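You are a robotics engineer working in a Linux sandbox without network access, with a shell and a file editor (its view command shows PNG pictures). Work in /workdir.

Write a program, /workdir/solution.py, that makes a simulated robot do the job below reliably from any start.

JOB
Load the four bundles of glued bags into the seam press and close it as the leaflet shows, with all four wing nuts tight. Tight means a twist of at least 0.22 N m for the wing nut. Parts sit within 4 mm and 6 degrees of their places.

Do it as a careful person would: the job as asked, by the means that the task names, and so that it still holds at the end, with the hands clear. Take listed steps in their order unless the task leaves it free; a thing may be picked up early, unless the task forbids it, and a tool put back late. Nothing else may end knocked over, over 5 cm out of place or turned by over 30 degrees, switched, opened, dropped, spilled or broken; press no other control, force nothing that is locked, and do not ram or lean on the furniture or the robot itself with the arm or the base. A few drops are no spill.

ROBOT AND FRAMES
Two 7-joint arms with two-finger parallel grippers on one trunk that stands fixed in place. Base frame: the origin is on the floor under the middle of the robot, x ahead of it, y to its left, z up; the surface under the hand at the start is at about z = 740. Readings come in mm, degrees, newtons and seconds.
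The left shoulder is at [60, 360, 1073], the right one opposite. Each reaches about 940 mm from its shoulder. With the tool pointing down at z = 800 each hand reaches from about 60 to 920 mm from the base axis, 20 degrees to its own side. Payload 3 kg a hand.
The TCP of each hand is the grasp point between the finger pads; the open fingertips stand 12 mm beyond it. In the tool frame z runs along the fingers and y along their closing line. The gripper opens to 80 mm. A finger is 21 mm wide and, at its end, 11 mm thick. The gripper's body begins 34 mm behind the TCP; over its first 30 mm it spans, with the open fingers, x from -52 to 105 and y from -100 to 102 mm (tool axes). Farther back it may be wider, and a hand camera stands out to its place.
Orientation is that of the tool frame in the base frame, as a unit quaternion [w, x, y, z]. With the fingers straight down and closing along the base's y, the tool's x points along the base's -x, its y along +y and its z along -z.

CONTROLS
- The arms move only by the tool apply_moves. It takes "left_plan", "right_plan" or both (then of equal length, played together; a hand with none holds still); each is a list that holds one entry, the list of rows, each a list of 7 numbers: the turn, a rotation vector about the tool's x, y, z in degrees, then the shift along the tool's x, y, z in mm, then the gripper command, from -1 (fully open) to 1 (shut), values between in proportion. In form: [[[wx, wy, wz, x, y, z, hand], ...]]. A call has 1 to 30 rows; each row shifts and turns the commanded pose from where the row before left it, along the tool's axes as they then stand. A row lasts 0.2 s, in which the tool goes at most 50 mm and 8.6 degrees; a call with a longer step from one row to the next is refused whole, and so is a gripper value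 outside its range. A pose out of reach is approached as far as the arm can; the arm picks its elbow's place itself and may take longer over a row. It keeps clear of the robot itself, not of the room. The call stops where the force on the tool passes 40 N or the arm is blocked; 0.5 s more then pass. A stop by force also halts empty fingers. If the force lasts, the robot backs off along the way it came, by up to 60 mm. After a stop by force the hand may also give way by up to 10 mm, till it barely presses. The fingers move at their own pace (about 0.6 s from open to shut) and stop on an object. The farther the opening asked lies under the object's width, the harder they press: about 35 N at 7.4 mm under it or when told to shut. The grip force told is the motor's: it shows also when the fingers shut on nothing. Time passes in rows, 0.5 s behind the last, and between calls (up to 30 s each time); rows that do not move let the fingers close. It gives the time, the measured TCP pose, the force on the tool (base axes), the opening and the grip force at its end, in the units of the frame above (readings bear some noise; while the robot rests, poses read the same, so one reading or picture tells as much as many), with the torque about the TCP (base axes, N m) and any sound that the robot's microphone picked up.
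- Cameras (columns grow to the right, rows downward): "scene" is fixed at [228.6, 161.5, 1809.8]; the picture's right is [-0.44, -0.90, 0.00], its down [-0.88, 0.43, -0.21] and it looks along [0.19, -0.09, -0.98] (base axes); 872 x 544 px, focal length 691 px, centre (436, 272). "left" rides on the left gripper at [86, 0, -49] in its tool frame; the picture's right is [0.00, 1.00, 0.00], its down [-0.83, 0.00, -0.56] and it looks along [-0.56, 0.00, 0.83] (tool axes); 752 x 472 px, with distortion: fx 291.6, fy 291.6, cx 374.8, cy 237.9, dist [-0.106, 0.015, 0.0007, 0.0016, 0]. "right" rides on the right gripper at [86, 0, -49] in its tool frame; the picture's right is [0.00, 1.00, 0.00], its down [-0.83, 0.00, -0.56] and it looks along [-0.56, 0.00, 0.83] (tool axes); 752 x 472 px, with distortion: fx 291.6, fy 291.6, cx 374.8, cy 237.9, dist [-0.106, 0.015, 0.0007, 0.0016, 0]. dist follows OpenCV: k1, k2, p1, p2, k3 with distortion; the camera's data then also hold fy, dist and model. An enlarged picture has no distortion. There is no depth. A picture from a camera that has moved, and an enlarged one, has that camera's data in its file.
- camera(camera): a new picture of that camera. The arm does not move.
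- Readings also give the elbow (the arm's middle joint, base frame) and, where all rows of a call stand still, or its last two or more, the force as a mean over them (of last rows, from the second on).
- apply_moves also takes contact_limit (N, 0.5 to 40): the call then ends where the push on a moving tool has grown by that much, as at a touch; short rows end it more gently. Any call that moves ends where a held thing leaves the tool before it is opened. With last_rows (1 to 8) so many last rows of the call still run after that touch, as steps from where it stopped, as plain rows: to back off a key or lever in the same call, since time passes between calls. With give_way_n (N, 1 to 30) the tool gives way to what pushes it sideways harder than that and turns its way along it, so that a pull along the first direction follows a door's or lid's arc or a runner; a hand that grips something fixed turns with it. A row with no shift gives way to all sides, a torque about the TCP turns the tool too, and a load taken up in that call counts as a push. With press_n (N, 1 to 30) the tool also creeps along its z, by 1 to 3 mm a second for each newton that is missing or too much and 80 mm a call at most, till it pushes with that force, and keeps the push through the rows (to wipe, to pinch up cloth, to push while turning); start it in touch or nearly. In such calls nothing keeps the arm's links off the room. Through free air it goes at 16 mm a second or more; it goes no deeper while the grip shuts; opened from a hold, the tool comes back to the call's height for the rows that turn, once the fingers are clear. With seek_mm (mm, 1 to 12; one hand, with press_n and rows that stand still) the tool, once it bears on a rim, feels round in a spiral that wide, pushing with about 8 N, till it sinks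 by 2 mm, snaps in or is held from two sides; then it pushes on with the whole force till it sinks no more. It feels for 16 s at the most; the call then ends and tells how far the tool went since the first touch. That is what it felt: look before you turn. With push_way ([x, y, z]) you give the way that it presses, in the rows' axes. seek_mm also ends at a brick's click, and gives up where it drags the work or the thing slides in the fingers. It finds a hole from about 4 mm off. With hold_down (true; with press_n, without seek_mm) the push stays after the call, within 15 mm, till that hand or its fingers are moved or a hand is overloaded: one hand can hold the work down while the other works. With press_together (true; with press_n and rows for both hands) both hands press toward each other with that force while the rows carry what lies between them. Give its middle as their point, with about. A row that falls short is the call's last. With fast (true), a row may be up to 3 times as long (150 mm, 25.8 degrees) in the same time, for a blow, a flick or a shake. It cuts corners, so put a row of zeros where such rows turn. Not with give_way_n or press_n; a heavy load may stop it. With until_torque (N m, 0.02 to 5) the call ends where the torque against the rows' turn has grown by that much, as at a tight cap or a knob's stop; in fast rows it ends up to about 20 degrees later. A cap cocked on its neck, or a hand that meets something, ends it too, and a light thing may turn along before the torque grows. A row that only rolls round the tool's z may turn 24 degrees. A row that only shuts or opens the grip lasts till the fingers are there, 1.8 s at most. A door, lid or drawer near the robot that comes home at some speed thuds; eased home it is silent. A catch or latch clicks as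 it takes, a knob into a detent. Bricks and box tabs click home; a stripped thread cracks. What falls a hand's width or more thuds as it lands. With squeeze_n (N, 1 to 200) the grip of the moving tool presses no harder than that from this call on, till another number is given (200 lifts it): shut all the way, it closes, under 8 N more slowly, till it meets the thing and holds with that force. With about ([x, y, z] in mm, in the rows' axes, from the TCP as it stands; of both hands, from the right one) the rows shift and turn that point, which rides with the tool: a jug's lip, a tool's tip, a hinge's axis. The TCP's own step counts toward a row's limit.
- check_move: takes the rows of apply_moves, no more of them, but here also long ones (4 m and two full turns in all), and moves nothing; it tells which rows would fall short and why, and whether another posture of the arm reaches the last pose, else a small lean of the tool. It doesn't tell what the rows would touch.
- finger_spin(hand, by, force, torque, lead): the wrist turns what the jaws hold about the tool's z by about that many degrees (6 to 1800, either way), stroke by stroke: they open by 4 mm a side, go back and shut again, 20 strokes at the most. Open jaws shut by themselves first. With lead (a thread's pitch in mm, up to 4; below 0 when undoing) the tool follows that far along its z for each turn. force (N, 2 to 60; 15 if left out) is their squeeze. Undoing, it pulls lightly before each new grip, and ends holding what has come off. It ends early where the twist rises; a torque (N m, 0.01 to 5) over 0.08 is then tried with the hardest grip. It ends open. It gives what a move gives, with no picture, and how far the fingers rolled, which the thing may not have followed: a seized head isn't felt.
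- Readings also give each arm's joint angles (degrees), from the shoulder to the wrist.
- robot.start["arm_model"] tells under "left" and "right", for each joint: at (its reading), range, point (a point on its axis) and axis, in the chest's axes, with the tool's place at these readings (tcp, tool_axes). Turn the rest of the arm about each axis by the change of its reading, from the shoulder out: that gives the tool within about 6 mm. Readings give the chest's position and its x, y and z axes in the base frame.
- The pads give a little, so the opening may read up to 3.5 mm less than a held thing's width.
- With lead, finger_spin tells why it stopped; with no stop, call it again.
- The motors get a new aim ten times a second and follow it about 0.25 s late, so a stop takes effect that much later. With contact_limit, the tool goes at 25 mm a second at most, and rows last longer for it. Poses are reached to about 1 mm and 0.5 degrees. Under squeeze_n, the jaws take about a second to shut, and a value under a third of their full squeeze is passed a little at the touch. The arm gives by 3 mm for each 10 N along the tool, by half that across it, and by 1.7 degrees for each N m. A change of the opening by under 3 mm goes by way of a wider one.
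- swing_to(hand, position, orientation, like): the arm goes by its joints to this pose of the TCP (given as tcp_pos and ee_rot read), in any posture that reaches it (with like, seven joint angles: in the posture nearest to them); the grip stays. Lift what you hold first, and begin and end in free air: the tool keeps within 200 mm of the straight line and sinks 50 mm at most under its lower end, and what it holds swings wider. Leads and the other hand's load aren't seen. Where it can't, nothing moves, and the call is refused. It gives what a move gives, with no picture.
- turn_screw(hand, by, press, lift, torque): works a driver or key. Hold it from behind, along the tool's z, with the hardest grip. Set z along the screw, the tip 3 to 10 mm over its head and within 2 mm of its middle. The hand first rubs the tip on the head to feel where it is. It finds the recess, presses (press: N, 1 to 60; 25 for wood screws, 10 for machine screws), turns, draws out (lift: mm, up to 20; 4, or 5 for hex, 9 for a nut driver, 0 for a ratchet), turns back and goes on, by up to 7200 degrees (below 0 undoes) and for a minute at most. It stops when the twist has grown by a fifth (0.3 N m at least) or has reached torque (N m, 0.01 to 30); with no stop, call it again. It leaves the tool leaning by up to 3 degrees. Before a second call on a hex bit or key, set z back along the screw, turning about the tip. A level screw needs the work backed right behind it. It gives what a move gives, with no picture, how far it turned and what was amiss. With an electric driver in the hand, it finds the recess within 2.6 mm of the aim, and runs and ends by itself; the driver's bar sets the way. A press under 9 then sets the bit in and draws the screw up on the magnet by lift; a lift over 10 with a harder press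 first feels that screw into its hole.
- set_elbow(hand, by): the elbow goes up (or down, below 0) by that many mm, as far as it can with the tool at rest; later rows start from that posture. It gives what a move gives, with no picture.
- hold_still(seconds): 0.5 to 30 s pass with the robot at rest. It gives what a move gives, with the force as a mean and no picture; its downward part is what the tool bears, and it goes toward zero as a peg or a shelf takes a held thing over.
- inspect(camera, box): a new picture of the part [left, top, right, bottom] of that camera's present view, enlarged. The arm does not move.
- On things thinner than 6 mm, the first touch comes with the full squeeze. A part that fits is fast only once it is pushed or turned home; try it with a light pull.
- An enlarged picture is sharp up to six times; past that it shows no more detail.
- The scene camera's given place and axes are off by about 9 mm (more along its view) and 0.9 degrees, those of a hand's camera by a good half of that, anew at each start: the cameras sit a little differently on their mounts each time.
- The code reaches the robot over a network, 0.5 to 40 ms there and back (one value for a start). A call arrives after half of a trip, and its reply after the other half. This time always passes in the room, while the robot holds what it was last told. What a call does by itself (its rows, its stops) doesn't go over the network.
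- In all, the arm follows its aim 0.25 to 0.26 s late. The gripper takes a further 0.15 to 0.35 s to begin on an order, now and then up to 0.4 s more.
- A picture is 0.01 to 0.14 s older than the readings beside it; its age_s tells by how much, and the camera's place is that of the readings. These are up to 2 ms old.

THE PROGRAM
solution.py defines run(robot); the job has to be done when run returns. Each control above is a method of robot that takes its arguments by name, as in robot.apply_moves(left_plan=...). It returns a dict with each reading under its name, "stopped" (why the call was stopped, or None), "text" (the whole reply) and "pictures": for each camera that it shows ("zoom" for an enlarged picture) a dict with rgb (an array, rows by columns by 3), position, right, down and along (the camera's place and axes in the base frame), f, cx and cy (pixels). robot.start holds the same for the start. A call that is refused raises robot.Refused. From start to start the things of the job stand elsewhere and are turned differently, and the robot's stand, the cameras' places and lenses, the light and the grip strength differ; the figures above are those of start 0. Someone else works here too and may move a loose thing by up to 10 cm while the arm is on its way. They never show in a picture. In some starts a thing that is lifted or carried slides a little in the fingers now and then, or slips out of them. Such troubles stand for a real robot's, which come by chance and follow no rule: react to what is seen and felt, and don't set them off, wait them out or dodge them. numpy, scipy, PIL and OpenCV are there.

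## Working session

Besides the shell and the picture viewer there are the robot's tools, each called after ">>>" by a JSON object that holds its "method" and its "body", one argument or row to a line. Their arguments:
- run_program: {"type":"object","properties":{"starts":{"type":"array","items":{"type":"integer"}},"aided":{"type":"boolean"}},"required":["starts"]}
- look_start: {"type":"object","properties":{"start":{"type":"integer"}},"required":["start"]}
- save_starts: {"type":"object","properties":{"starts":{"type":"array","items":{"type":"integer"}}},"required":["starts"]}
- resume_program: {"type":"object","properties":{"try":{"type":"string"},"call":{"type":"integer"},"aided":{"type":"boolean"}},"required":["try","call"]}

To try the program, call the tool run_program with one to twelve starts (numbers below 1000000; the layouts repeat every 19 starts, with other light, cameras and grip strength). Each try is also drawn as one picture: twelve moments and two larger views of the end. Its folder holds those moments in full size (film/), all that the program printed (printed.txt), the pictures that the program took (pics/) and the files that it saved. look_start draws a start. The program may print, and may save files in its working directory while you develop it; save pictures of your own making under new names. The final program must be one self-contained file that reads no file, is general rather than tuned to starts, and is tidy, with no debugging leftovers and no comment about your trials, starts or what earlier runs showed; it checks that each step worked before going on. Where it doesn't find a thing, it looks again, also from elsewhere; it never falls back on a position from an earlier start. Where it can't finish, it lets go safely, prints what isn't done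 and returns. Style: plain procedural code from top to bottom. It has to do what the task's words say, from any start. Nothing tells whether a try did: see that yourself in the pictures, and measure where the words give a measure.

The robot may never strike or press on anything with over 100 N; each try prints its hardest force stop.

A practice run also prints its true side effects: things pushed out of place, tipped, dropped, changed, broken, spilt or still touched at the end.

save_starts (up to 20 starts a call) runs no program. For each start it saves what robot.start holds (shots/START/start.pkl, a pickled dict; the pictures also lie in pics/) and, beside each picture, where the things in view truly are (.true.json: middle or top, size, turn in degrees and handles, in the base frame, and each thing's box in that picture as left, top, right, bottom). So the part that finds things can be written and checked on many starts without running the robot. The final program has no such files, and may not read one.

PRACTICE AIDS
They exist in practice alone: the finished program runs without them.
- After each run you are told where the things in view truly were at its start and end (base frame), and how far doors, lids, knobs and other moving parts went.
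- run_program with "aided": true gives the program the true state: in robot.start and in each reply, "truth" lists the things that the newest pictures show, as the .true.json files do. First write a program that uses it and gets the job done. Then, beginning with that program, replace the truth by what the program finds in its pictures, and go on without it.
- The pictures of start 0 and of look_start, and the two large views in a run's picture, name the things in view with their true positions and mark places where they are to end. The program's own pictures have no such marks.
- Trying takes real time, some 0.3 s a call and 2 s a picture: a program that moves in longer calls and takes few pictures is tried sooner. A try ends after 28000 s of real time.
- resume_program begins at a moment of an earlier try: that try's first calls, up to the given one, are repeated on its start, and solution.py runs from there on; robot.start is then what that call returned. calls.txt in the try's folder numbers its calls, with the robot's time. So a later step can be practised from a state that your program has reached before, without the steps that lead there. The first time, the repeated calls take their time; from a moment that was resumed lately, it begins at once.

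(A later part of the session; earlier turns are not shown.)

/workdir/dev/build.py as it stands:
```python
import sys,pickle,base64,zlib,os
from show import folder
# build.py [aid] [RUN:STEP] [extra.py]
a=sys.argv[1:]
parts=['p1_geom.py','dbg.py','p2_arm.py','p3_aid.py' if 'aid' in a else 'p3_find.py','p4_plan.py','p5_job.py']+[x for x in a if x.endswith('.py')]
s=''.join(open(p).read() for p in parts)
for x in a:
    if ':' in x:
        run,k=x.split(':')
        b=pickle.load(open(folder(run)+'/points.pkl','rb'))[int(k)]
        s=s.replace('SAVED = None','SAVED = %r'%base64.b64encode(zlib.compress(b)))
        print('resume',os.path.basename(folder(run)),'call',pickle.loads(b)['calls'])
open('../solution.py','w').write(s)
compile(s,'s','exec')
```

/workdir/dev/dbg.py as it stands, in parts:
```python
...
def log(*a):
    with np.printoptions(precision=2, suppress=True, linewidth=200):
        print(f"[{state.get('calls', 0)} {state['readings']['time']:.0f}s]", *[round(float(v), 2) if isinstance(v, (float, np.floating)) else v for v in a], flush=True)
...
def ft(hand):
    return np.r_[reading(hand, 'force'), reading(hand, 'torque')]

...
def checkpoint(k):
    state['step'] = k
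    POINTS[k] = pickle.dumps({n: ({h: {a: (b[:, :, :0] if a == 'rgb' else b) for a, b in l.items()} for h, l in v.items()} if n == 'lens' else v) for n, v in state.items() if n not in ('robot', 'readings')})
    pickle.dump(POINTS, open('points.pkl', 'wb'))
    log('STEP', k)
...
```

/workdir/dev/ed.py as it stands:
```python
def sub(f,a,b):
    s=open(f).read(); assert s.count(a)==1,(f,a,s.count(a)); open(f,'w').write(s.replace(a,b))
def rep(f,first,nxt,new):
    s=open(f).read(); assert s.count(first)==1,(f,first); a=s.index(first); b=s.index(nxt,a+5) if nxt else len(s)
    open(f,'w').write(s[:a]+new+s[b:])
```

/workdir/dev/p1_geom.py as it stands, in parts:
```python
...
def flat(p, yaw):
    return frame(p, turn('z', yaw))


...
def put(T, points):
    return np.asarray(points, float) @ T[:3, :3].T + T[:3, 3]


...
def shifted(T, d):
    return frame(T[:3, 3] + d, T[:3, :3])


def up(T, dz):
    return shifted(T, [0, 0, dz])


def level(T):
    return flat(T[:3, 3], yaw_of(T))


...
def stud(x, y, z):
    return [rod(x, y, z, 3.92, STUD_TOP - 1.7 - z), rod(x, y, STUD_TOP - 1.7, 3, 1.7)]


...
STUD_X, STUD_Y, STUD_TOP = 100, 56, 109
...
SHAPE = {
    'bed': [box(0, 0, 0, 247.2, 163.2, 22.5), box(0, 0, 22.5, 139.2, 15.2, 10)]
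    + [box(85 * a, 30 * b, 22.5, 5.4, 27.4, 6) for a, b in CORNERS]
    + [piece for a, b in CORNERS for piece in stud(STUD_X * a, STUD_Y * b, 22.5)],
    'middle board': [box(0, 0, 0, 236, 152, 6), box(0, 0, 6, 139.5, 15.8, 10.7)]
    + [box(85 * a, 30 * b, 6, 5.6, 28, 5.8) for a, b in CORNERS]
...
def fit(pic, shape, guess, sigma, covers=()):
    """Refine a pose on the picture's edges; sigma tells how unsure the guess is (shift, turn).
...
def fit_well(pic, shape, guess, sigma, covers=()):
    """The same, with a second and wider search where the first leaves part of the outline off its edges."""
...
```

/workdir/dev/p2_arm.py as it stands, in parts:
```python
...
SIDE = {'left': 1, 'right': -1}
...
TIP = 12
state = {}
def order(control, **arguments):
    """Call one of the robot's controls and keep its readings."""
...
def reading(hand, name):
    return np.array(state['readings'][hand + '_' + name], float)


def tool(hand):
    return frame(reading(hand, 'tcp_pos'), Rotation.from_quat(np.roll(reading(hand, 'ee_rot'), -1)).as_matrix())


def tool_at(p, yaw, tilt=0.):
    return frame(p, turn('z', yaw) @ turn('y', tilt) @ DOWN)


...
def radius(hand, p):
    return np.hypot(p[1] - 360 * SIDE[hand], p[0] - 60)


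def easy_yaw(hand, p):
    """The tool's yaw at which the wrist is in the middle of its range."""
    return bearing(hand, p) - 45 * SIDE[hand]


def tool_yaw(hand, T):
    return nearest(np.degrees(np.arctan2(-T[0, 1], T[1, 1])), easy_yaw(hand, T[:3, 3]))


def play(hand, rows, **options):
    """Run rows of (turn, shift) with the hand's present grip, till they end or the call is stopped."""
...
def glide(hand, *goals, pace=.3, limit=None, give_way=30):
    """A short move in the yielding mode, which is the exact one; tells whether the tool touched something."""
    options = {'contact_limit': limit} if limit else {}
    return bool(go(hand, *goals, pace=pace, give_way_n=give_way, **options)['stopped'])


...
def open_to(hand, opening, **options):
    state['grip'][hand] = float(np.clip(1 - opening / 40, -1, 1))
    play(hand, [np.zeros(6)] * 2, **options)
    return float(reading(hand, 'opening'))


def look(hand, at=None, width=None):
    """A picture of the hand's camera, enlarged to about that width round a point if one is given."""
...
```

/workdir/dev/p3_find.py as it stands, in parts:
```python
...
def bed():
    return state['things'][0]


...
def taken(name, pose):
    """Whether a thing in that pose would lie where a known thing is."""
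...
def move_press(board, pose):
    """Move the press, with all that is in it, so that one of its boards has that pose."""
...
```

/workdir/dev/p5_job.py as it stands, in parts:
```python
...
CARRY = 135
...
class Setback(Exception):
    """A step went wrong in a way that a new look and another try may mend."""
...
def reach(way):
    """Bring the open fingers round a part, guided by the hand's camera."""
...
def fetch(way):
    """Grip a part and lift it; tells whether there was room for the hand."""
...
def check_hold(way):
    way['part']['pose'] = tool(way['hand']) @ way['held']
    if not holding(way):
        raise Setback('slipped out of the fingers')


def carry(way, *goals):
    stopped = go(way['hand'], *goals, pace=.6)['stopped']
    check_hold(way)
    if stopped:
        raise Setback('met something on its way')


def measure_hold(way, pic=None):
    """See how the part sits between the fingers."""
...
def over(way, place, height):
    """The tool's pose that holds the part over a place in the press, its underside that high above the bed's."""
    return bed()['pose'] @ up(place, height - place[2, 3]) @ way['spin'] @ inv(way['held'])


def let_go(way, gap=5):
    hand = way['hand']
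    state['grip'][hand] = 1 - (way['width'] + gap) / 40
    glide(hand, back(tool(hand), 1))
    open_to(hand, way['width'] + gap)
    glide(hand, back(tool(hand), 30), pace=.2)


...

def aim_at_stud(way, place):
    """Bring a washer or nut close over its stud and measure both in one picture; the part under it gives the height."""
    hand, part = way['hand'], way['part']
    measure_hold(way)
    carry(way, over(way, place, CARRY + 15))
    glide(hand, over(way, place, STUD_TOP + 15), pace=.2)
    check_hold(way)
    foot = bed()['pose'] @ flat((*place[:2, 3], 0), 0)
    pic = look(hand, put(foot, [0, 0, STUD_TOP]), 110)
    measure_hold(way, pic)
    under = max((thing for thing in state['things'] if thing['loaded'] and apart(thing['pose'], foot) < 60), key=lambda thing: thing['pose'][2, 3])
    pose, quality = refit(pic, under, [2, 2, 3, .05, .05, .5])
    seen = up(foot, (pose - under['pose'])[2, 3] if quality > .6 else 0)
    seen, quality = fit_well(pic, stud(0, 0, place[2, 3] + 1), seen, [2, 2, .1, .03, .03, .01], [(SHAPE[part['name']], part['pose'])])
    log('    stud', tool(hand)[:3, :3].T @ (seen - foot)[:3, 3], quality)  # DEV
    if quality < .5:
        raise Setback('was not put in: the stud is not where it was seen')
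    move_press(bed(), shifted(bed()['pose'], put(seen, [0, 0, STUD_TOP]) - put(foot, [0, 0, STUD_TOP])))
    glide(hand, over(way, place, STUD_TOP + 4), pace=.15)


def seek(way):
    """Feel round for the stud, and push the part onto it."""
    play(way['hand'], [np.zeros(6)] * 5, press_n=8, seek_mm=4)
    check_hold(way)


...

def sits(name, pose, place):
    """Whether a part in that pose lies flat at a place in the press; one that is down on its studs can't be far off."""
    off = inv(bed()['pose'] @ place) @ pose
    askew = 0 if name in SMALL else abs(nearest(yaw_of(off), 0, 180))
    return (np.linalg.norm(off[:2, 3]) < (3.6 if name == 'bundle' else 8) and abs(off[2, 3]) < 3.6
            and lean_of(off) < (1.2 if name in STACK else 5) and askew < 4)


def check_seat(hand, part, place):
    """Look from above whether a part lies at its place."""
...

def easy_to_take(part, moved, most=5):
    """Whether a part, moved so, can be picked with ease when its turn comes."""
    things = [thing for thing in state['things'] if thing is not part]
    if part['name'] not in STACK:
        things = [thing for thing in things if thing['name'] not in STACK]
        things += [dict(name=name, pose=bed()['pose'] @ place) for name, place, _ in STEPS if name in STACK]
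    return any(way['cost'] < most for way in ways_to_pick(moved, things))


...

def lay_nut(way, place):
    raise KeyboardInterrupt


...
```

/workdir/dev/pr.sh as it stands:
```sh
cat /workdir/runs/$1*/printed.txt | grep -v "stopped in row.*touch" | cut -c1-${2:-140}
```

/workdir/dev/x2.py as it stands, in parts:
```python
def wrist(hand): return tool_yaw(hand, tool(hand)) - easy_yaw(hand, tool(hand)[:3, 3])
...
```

```bash
cd /workdir/dev; export OMP_NUM_THREADS=1
python - <<'E'
from ed import *
sub('p5_job.py',"def easy_to_take(part, moved, most=5):","def easy_to_take(part, moved, most=3):")
rep('p5_job.py','def lay_nut','STACK = ','')
sub('p5_job.py','def sits(','''def wrist(hand, G):
    return tool_yaw(hand, G) - easy_yaw(hand, G[:3, 3])


def roll(hand, degrees, step, axis=(0, 0, 1), **options):
    """Turn the tool clockwise, as seen from above, in rows of that many degrees; tells whether it was stopped."""
    n = int(abs(degrees) / step) + 1
    return bool(play(hand, [np.r_[np.multiply(axis, degrees / n), 0, 0, 0]] * n + [np.zeros(6)] * 2, **options)['stopped'])


def lay_nut(way, place):
    """Set a nut on its stud and turn it till a light pull shows that the thread has taken."""
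    hand = way['hand']
    way['spin'] = way['spin'] @ flat((0, 0, 0), 135 - wrist(hand, over(way, place, STUD_TOP)))
    aim_at_stud(way, place)
    top = tool(hand)[2, 3] - 4
    if not glide(hand, up(tool(hand), -12), pace=.03, limit=3):
        raise Setback('missed its stud')
    log('  touch', tool(hand)[2, 3] - top, ft(hand))  # DEV
    play(hand, [np.zeros(6)] * 5, press_n=4)
    log('  pressed', tool(hand)[2, 3] - top, ft(hand))  # DEV
    axis = -way['held'][:3, 2]
    roll(hand, 270, 8, axis, about=way['held'][:3, 3].tolist(), press_n=4, until_torque=.15)
    log('  turned', tool(hand)[2, 3] - top, wrist(hand, tool(hand)), ft(hand))  # DEV
    z = tool(hand)[2, 3]
    if not glide(hand, up(tool(hand), 6), pace=.03, limit=7):
        raise Setback('did not take the thread')
    log('  pulled', tool(hand)[2, 3] - top, ft(hand))  # DEV
    check_hold(way)
    let_go(way, 10)


def sits(''')
E
cat > x8.py <<'E'

def way_to_turn(nut):
    p = nut['pose'][:3, 3]
    hand = min(SIDE, key=lambda hand: abs(radius(hand, p) - 520))
    rel = min((flat((0, 0, 0), spin) @ tool_at((0, 0, 9 + TIP), 0) for spin in (90, 270)), key=lambda rel: abs(wrist(hand, nut['pose'] @ rel) - 30))
    return dict(part=nut, hand=hand, rel=rel, width=42, opening=52, cost=0)

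def put_in(way, place, lay):
    hand, part = way['hand'], way['part']
    if not fetch(way): return False
    lay(way, place)
    if part['name'] != 'wing nut':
        if not check_seat(hand, part, place @ way['spin']):
            raise Setback('does not lie at its place')
        return True
    part['pose'] = level(part['pose'])
    state['nut'] = [i for i, t in enumerate(state['things']) if t is part][0]
    checkpoint(50)
    way = way_to_turn(part); hand = way['hand']
    reach(way)
    T0 = tool(hand)
    above = part['pose'][2, 3] - bed()['pose'][2, 3] - 99
    turned = 0
    def show(tag): log(tag, (tool(hand) - T0)[:3, 3], 'above', above - turned / 360 * 1.25, wrist(hand, tool(hand)), ft(hand), reading(hand, 'opening'))
    for k in range(25):
        open_to(hand, 0)
        w = wrist(hand, tool(hand))
        stopped = roll(hand, w + 90, 23 if above - turned / 360 * 1.25 > 2.5 else 6, until_torque=.1)
        turned += w - wrist(hand, tool(hand))
        show('turned')
        if stopped:
            break
        open_to(hand, 52)
        dz = tool(hand)[2, 3] - (T0[2, 3] - turned / 360 * 1.25)
        play(hand, [[0, 0, -22.5, 0, 0, 0]] * 8 + [[0, 0, 0, 0, 0, dz]] + [np.zeros(6)] * 2, give_way_n=30)
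    checkpoint(51)
    for k in range(40):
        if wrist(hand, tool(hand)) < -100:
            open_to(hand, 52); roll(hand, -180, 23, give_way_n=30); open_to(hand, 0)
        roll(hand, 8, 3)
        order('hold_still', seconds=.5)
        show('more')
        if abs(ft(hand)[5]) > .35: break
    open_to(hand, 52)
    show('open')
    raise KeyboardInterrupt
E
python build.py x8.py
```

```text
(no output)
```

>>> {"method": "run_program", "body": {
  "starts": [11]
}}

```text
start 11: the program ran to its end; ended at 1015 s after 626 calls; force stops 0; side effects: none; picture: runs/031_start11/film.png
truly, at the start (base frame, mm): press bed middle [421.0, 129.0, 794.0], turned -90.0 degrees; glued sleeve bundle middle [355.0, -132.0, 749.0], turned -98.0 degrees; glued sleeve bundle middle [462.0, -266.0, 749.0], turned 88.0 degrees; thin middle board middle [412.0, 434.0, 748.0], turned -92.0 degrees; glued sleeve bundle middle [548.0, -128.0, 749.0], turned -87.0 degrees; glued sleeve bundle middle [636.0, -232.0, 749.0], turned 92.0 degrees; green top board middle [596.0, 434.0, 756.0], turned -89.0 degrees; clamp bar middle [551.0, 127.0, 746.0], turned -6.0 degrees; clamp bar middle [622.0, 103.0, 746.0], turned -15.0 degrees; thick washer middle [599.0, 271.0, 744.0], turned 42.0 degrees; thick washer middle [538.0, 276.0, 744.0], turned 129.0 degrees; thick washer middle [712.0, -27.0, 744.0], turned -101.0 degrees; thick washer middle [473.0, -98.0, 744.0], turned -170.0 degrees; wing nut middle [707.0, 244.0, 751.0], turned -160.0 degrees; wing nut middle [653.0, 250.0, 751.0], turned 86.0 degrees; wing nut middle [698.0, 86.0, 751.0], turned 46.0 degrees
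truly, at the end (base frame, mm): press bed middle [420.0, 129.0, 794.0], turned -91.0 degrees; thin middle board middle [420.0, 129.0, 791.0], turned -91.0 degrees; green top board middle [420.0, 129.0, 825.0], turned -91.0 degrees; clamp bar middle [420.0, 228.0, 831.0], turned 89.0 degrees; clamp bar middle [419.0, 28.0, 823.0], turned -91.0 degrees; thick washer middle [365.0, 229.0, 842.0], turned 39.0 degrees; thick washer middle [476.0, 227.0, 841.0], turned 167.0 degrees; thick washer middle [363.0, 29.0, 834.0], turned -90.0 degrees; thick washer middle [474.0, 28.0, 833.0], turned -161.0 degrees; wing nut middle [707.0, 244.0, 751.0], turned -160.0 degrees; wing nut middle [653.0, 250.0, 751.0], turned 86.0 degrees; wing nut middle [698.0, 86.0, 751.0], turned 46.0 degrees; wing nut middle [474.0, 28.0, 849.0], turned -150.0 degrees; press leaflet middle [867.0, 77.0, 873.0], turned -85.0 degrees
40.6
[574 946s] more [-3.4 -0.7 -6.3] above -0.65 -89.13 [ 1.9  -3.4  -0.3   0.07  0.02  0.04] 40.6
[576 948s] more [-3.4 -0.8 -6.3] above -0.65 -97.38 [ 2.6  -1.8   0.5   0.02  0.01  0.05] 40.6
[578 951s] more [-3.5 -0.8 -6.3] above -0.65 -105.4 [ 2.9  -1.1   0.7   0.03 -0.03  0.08] 40.6
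[583 959s] more [-4.1 -1.4 -7.7] above -0.65 67.07 [ 0.3   0.7   2.9   0.01 -0.01  0.03] 40.7
[585 962s] more [-4.1 -1.4 -7.7] above -0.65 59.04 [ 2.1  -0.2   2.1   0.01 -0.01  0.05] 40.7
[587 964s] more [-4.1 -1.4 -7.7] above -0.65 51.12 [ 0.8  -0.7  -0.4  -0.02 -0.03  0.02] 40.7
[589 967s] more [-4.2 -1.5 -7.8] above -0.65 43.01 [-0.3   0.1  -0.5   0.01  0.01  0.  ] 40.7
[591 969s] more [-4.2 -1.5 -7.8] above -0.65 34.99 [ 0.1  -1.   -0.2   0.01  0.01  0.03] 40.7
[593 972s] more [-4.2 -1.5 -7.8] above -0.65 26.89 [-0.1  -0.3   0.2  -0.02  0.02  0.04] 40.7
[595 974s] more [-4.2 -1.6 -7.7] above -0.65 19.51 [-0.1   0.2  -0.1  -0.03  0.02  0.35] 40.7
[597 977s] more [-4.4 -0.9 -7.6] above -0.65 11.13 [ 0.    0.6   0.6   0.02 -0.03  0.11] 40.4
[599 980s] more [-4.2 -1.5 -7.6] above -0.65 2.68 [-3.4   1.2  -0.5   0.02  0.03 -0.01] 38.4
[601 983s] more [-4.1 -1.4 -7.4] above -0.65 -5.04 [ 1.4   0.5   0.7  -0.01  0.   -0.07] 15.0
[603 985s] more [-4.1 -1.7 -7.9] above -0.65 -12.96 [ 0.    0.   -0.1   0.02 -0.01  0.08] 15.0
[605 988s] more [-4.1 -1.6 -7.9] above -0.65 -21.03 [-0.6  -0.7   0.1  -0.01 -0.01  0.05] 15.0
[607 990s] more [-4.1 -1.6 -7.9] above -0.65 -29.24 [-0.3  -0.2   0.    0.03 -0.02  0.1 ] 15.1
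[609 993s] more [-4.2 -1.7 -7.8] above -0.65 -37.14 [ 1.6  -1.7  -0.3   0.   -0.07  0.09] 15.1
[611 996s] more [-4.3 -1.7 -7.7] above -0.65 -45.13 [-0.1   0.5  -0.2  -0.02 -0.01  0.08] 15.1
[613 998s] more [-4.1 -1.5 -7.5] above -0.65 -53.32 [ 0.   -2.6  -0.1  -0.03  0.01  0.07] 15.3
[615 1000s] more [-4.2 -1.6 -7.8] above -0.65 -60.95 [ 1.7  -1.7   0.6   0.    0.    0.03] 15.9
[617 1003s] more [-4.4 -1.7 -7.4] above -0.65 -69.38 [ 2.3  -2.9  -0.1  -0.02  0.01 -0.01] 15.7
[619 1006s] more [-4.1 -1.5 -7.8] above -0.65 -77.6 [ 0.4  -4.    0.6   0.04  0.02 -0.07] 15.4
[621 1008s] more [-4.6 -1.6 -7.7] above -0.65 -85.07 [ 1.5  -2.2   0.1   0.   -0.02  0.04] 14.8
[623 1011s] more [-4.8 -0.9 -8. ] above -0.65 -92.93 [ 0.   -4.1   0.5  -0.01 -0.03  0.18] 15.4
[625 1013s] more [-4.7 -0.8 -8. ] above -0.65 -99.24 [-0.3  -0.5  -0.1  -0.03 -0.02  1.09] 16.8
[626 1015s] open [-4.6 -0.8 -8. ] above -0.65 -101.31 [ 0.7  -0.4   1.2   0.   -0.01 -0.03] 51.8
ABORT
real 993.7048840522766
```

```bash
cd /workdir/dev; ./pr.sh 031 150 | grep -v "spot\|fit \|gap\|in hand\|cal \|survey\|opening" | sed -n 1,110p | grep -v "FETCH\|left [0-9]\|press "
```

```text
[22 29s] mount left [ -0.81  -0.28   0.95   0.43  -0.18  -0.01 421.82 129.81 740.09  89.95]
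[39 53s] mount right [ -1.73   2.48   9.33   0.06  -0.41  -0.15 421.09 128.08 739.19  90.01]
[93 79s] STEP 0
[150 191s] STEP 1
[171 228s] STEP 2
[188 256s]   hop [0. 0.] True -0.8 [ 0.1   0.4  -1.8  -0.01 -0.02  0.03]
[190 258s]   hop [1.6 0. ] True -1.2 [ 0.1  -1.1   0.   -0.06  0.04  0.  ]
[192 261s]   hop [0.8  1.39] True -0.3 [-0.6   0.6   0.3   0.28 -0.03  0.05]
[194 263s]   hop [-0.8   1.39] True -1.3 [ 0.1  -1.    1.    0.11  0.06  0.  ]
[196 266s]   hop [-1.6  0. ] True -0.9 [ 0.    0.7  -1.1   0.02  0.01 -0.02]
[198 270s]   hop [-0.8  -1.39] False -8.6 [-0.2   0.7  -1.5   0.03 -0.05  0.02]
[205 281s] STEP 3
[228 321s] STEP 4
[249 356s] STEP 5
[268 388s]   hop [0. 0.] False -7.8 [ 0.7  -0.5  -3.5   0.01  0.02 -0.02]
[275 397s] STEP 6
[288 423s]     studs [ 1.46  1.33 -0.24 -0.01  0.01  0.04] 0.92
[291 429s]   hop [0. 0.] False -8.3 [ 0.    0.   -0.7   0.01 -0.06  0.01]
[298 438s] STEP 7
[311 464s]     studs [-0.    0.55  0.13 -0.01 -0.   -0.02] 0.96
[314 470s]   hop [0. 0.] False -7.5 [ 0.4   0.3  -1.   -0.01 -0.04 -0.02]
[321 480s] STEP 8
[338 507s]     stud [-2.85 -0.74  3.34] 0.7
[340 510s]   touch 3.6
[341 514s]     * apply_moves ['the right tool went since the first touch: [-1.3, -2.6, -18.8]', 'stopped in row 5 (right hand): it sank and bears agai
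[348 522s] STEP 9
[365 550s]     stud [-0.61  0.34  0.54] 0.92
[367 553s]   touch 3.3
[368 558s]     * apply_moves ['the left tool went since the first touch: [1.1, 2.7, -18.9]', 'stopped in row 5 (left hand): it sank and bears again, o
[375 566s] STEP 10
[392 596s]     stud [-0.78  1.44 -1.92] 0.87
[401 609s] STEP 11
[418 637s]     stud [-2.83 -0.05  1.67] 0.94
[420 640s]   touch 1.6
[421 646s]     * apply_moves ['the left tool went since the first touch: [0.4, 2.8, -18.8]', 'stopped in row 5 (left hand): it sank and bears again, o
[428 654s] STEP 12
[443 682s]     stud [0.76 0.38 0.01] 0.55
[445 686s]   touch 0.8 [ 0.   -0.1   0.   -0.05  0.   -0.01]
[446 687s]   pressed 0.8 [-0.8   1.3   4.1   0.05  0.05 -0.01]
[448 696s]   turned 1.2 -135.06 [-0.7   1.1   5.8   0.06  0.01  0.01]
The wing nut did not take the thread; looking again.
[488 761s]     stud [-0.13  1.79  2.9 ] 0.92
[490 766s]   touch -2.6 [-0.5  -0.4  -0.2  -0.03  0.01 -0.01]
[491 767s]   pressed -2.6 [-1.8   0.2   2.4   0.   -0.01 -0.03]
[493 775s]   turned -4.4 -135.63 [-3.2  -0.8   4.   -0.03  0.03  0.01]
[494 777s]   pulled -4.4 [ 0.3  -0.6   0.8   0.02  0.01 -0.01]
[497 782s] STEP 50
[508 804s] turned [-1.9  0.4 -2.3] above 5.29 -90.36 [-2.9  -1.8  -0.2   0.25  0.08 -0.01] 40.9
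[512 813s] turned [-1.5  0.  -1.1] above 4.67 -90.12 [-4.9  -0.5   0.    0.07  0.07  0.  ] 40.6
[516 822s] turned [-1.3  0.7 -1.7] above 4.04 -90.19 [ 4.1  -2.8   0.3   0.24  0.01 -0.07] 40.8
[520 832s] turned [-2.2 -0.9 -2. ] above 3.42 -90.11 [-4.8   0.   -1.1   0.09  0.06  0.03] 40.7
[524 841s] turned [-1.8 -1.1 -2.5] above 2.79 -89.67 [ 0.2   0.4   0.    0.    0.02 -0.01] 40.5
[528 849s] turned [-3.3 -1.6 -4.7] above 2.17 -90.22 [-2.9  -0.3   0.6   0.08 -0.03  0.  ] 40.8
[533 863s] turned [-3.3 -0.6 -4.4] above 1.54 -89.84 [ 0.1   0.5  -0.7  -0.03  0.01 -0.01] 40.9
[538 878s] turned [-2.9 -0.5 -4.5] above 0.91 -90.22 [ 0.4  -0.6  -2.8  -0.02 -0.04 -0.03] 40.6
[543 892s] turned [-2.  -2.1 -5.2] above 0.29 -90.03 [ 2.9  -1.8   0.6   0.03  0.    0.01] 40.5
[548 906s] turned [-3.8 -0.4 -4.8] above -0.33 -90.05 [-0.4  -0.7  -0.3  -0.02  0.01  0.02] 40.7
[552 918s]     * apply_moves ['stopped in row 16 (left hand): the torque grew by the amount asked; the commanded pose is now the measured one']
[552 918s] turned [-4.7  0.3 -7.6] above -0.65 -1.0 [ 0.7   0.5   0.1  -0.01 -0.02 -0.02] 40.6
[552 918s] STEP 51
[554 920s] more [-4.6  0.3 -7.6] above -0.65 -8.88 [-0.3   0.1  -0.4   0.02 -0.05  0.04] 40.6
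[556 923s] more [-3.6 -0.3 -6.1] above -0.65 -16.93 [ 3.6  -1.9   1.   -0.04  0.03  0.05] 40.6
[558 926s] more [-3.6 -0.3 -6.1] above -0.65 -25.09 [ 0.    0.5   0.5   0.   -0.03  0.04] 40.6
[560 928s] more [-3.5 -0.4 -6.2] above -0.65 -32.78 [ 0.1  -0.1  -0.3   0.    0.01  0.08] 40.6
[562 930s] more [-3.5 -0.4 -6.2] above -0.65 -41.1 [ 0.5  -1.1   0.4   0.01  0.01  0.05] 40.6
```

View /workdir/runs/031_start11/film.png

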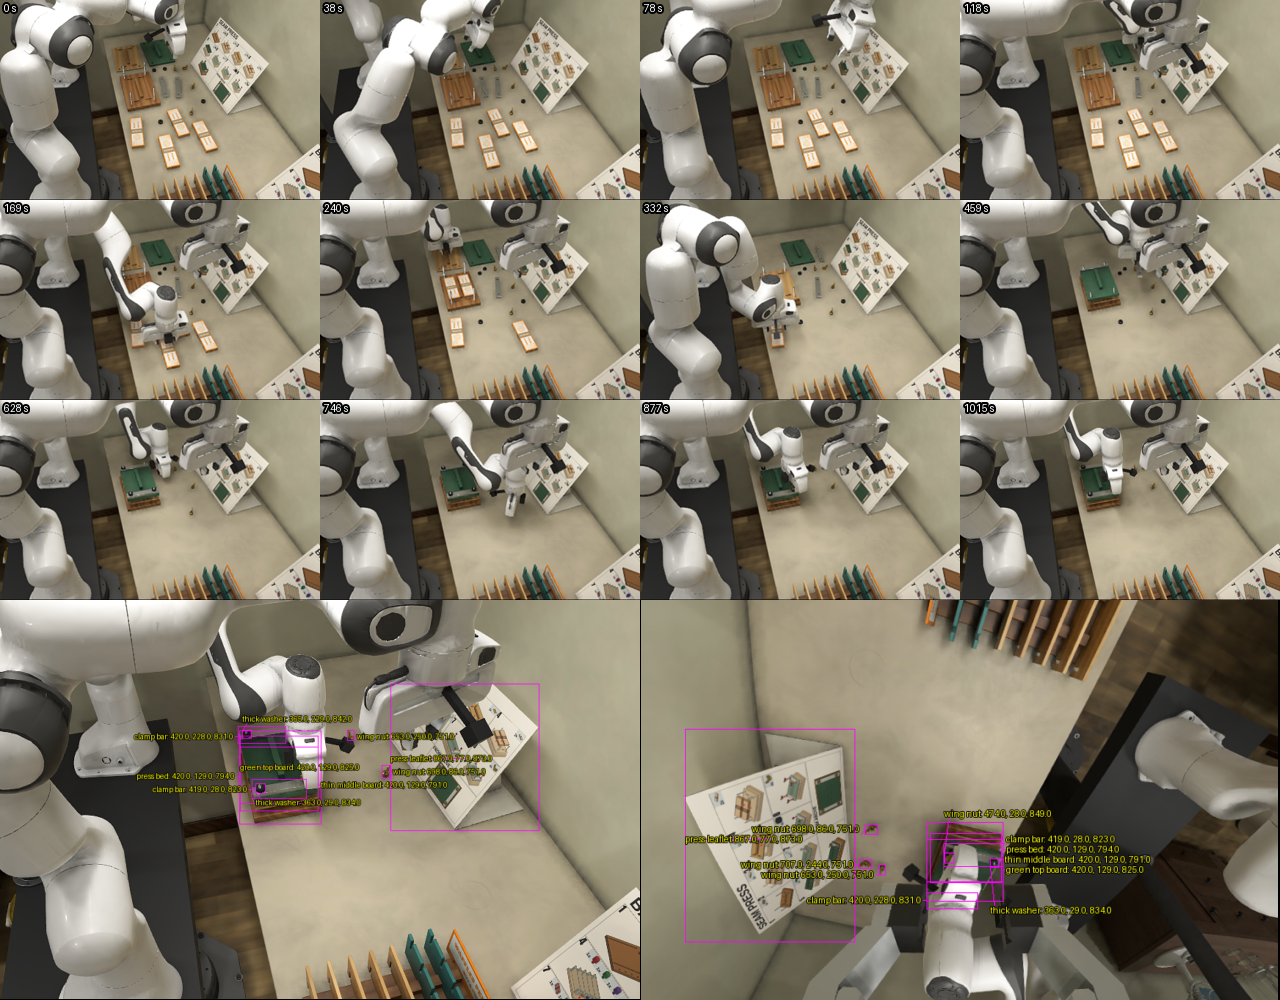

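```bash
cd /workdir/dev; export OMP_NUM_THREADS=1
python - <<'E'
from ed import *
rep('p5_job.py','def aim_at_stud','def seek','''def aim_at_stud(way, place):
    """Bring a washer or nut close over its stud, guided by a picture that shows both."""
    hand, part = way['hand'], way['part']
    measure_hold(way)
    carry(way, over(way, place, CARRY + 15))
    glide(hand, over(way, place, STUD_TOP + 15), pace=.2)
    check_hold(way)
    foot = bed()['pose'] @ flat((*place[:2, 3], 0), 0)
    pic = look(hand, put(foot, [0, 0, STUD_TOP + 5]), 90)
    measure_hold(way, pic)
    seen, quality = fit_well(pic, stud(0, 0, place[2, 3] + 1), foot, [2, 2, 1, .03, .03, .01], [(SHAPE[part['name']], part['pose'])])
    log('    stud', tool(hand)[:3, :3].T @ (seen - foot)[:3, 3], quality)  # DEV
    if quality < .5:
        raise Setback('was not put in: the stud is not where it was seen')
    move_press(bed(), shifted(bed()['pose'], put(seen, [0, 0, STUD_TOP]) - put(foot, [0, 0, STUD_TOP])))
    glide(hand, over(way, place, STUD_TOP + 4), pace=.15)


''')
E
cat > x7.py <<'E'

def lay_nut(way, place):
    hand = way['hand']
    way['spin'] = way['spin'] @ flat((0, 0, 0), 135 - wrist(hand, over(way, place, STUD_TOP)))
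    for offset in ([0, 0], [0, 0], [1, 0], [0, 1], [-1.5, 0], [0, -1.5], [2, 1], [-1, 2.5], [-2.5, -1]):
        aim_at_stud(way, place)
        R = tool(hand)[:3, :3]
        top = tool(hand)[2, 3] - 4
        if any(offset): glide(hand, shifted(tool(hand), np.r_[R[:2, :2] @ offset, 0]), pace=.15)
        touched = glide(hand, up(tool(hand), -12), pace=.03, limit=3)
        log('offset', offset, touched, tool(hand)[2, 3] - top)
        r = play(hand, [np.zeros(6)] * 5, press_n=8, seek_mm=4)
        log('seek', tool(hand)[2, 3] - top, ft(hand))
        t = glide(hand, up(tool(hand), top + 15 - tool(hand)[2, 3]), pace=.05, limit=6)
        if t: log('ENGAGED'); break
        pic = look(hand, put(bed()['pose'], [*place[:2, 3], STUD_TOP + 5]), 90)
        measure_hold(way, pic)
        foot = bed()['pose'] @ flat((*place[:2, 3], 0), 0)
        pose, quality = fit(pic, stud(0, 0, place[2, 3] + 1), foot, [2, 2, 1, .03, .03, .01], [(SHAPE['wing nut'], way['part']['pose'])])
        log('after: stud - nut in tool axes', R.T @ (put(pose, [0, 0, STUD_TOP]) - way['part']['pose'][:3, 3]), quality)
    raise KeyboardInterrupt
STEPS = [(n, p, lay_nut if n == 'wing nut' else l) for n, p, l in STEPS]
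E
python build.py 31:12 x7.py; python show.py 031 338 365 443 488 > /dev/null
```

```text
resume 031_start11 call 428
```

>>> {"method": "resume_program", "body": {
  "try": "031_start11",
  "call": 428
}}

```text
start 11: the program ran to its end; ended at 695 s after 20 calls; force stops 0; side effects: sp nut3 is still touched; picture: runs/032_start11/film.png
truly, at the start (base frame, mm): press bed middle [421.0, 129.0, 794.0], turned -90.0 degrees; glued sleeve bundle middle [355.0, -132.0, 749.0], turned -98.0 degrees; glued sleeve bundle middle [462.0, -266.0, 749.0], turned 88.0 degrees; thin middle board middle [412.0, 434.0, 748.0], turned -92.0 degrees; glued sleeve bundle middle [548.0, -128.0, 749.0], turned -87.0 degrees; glued sleeve bundle middle [636.0, -232.0, 749.0], turned 92.0 degrees; green top board middle [596.0, 434.0, 756.0], turned -89.0 degrees; clamp bar middle [551.0, 127.0, 746.0], turned -6.0 degrees; clamp bar middle [622.0, 103.0, 746.0], turned -15.0 degrees; thick washer middle [599.0, 271.0, 744.0], turned 42.0 degrees; thick washer middle [538.0, 276.0, 744.0], turned 129.0 degrees; thick washer middle [712.0, -27.0, 744.0], turned -101.0 degrees; thick washer middle [473.0, -98.0, 744.0], turned -170.0 degrees; wing nut middle [707.0, 244.0, 751.0], turned -160.0 degrees; wing nut middle [653.0, 250.0, 751.0], turned 86.0 degrees; wing nut middle [698.0, 86.0, 751.0], turned 46.0 degrees
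truly, at the end (base frame, mm): press bed middle [421.0, 129.0, 794.0], turned -90.0 degrees; thin middle board middle [421.0, 128.0, 790.0], turned -90.0 degrees; green top board middle [422.0, 129.0, 822.0], turned -91.0 degrees; clamp bar middle [422.0, 229.0, 824.0], turned 90.0 degrees; clamp bar middle [422.0, 28.0, 824.0], turned -90.0 degrees; thick washer middle [365.0, 229.0, 834.0], turned 40.0 degrees; thick washer middle [364.0, 29.0, 834.0], turned -85.0 degrees; thick washer middle [476.0, 29.0, 834.0], turned -163.0 degrees; wing nut middle [707.0, 244.0, 751.0], turned -160.0 degrees; wing nut middle [653.0, 250.0, 751.0], turned 86.0 degrees; wing nut middle [698.0, 86.0, 751.0], turned 46.0 degrees; wing nut middle [477.0, 29.0, 858.0], turned -38.0 degrees; press leaflet middle [867.0, 77.0, 873.0], turned -85.0 degrees
[429 654s] STEP 12
[429 654s] FETCH wing nut left [628.36 -84.6  740.32] rel [ 0.  0. 21.] -30.29 0.0 open 52 cost 0.17
[435 662s]     fit left wing nut [-1.95 -0.02 -1.39 -0.02 -0.01 -0.34] 0.78
[435 662s]   gap 41.92
[437 667s]     fit left wing nut [ 1.67 -2.59  1.41  0.01  0.01 -0.49] 0.78
[439 673s]   opening 40.7 [ 0.1   0.   -0.6   0.01  0.01 -0.02]
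[441 675s]     in hand [ 0.77  0.7   0.86 -0.17 -1.05  0.04] 0.86
[444 682s]     in hand [ 0.05  0.1   0.12 -0.01 -0.08  0.02] 0.86
[444 682s]     stud [1.74 0.3  0.4 ] 0.51
[446 686s]     * apply_moves ['stopped in row 4 (left hand): touch']
[446 686s] offset [0, 0] True 1.7
[447 693s]     * apply_moves ['the left tool went since the first touch: [3.4, 3.2, -3.3]', 'stopped in row 5 (left hand): it sank and bears again, or is held from two sides; the commanded pose is now the measured one']
[447 693s] seek -1.0 [-0.5   1.2   0.6  -0.01  0.03  0.01]
[448 694s]     * apply_moves ['stopped in row 4 (left hand): touch']
[448 694s] ENGAGED
ABORT
real 420.30284309387207
```

```bash
cd /workdir/dev; ./pr.sh 032 230 | grep -v "in hand" | sed 's/apply_moves//; s/; the commanded pose is now.*//; s/stopped in row . (.* hand)://; s/the .* tool went since the first touch//'
```

```text
[429 654s] STEP 12
[429 654s] FETCH wing nut left [628.36 -84.6  740.32] rel [ 0.  0. 21.] -30.29 0.0 open 52 cost 0.17
[435 662s]     fit left wing nut [-1.95 -0.02 -1.39 -0.02 -0.01 -0.34] 0.78
[435 662s]   gap 41.92
[437 667s]     fit left wing nut [ 1.67 -2.59  1.41  0.01  0.01 -0.49] 0.78
[439 673s]   opening 40.7 [ 0.1   0.   -0.6   0.01  0.01 -0.02]
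[444 682s]     stud [1.74 0.3  0.4 ] 0.51
[446 686s] offset [0, 0] True 1.7
[447 693s]     *  [': [3.4, 3.2, -3.3]', ' it sank and bears again, or is held from two sides
[447 693s] seek -1.0 [-0.5   1.2   0.6  -0.01  0.03  0.01]
[448 694s] ENGAGED
ABORT
real 420.30284309387207
```

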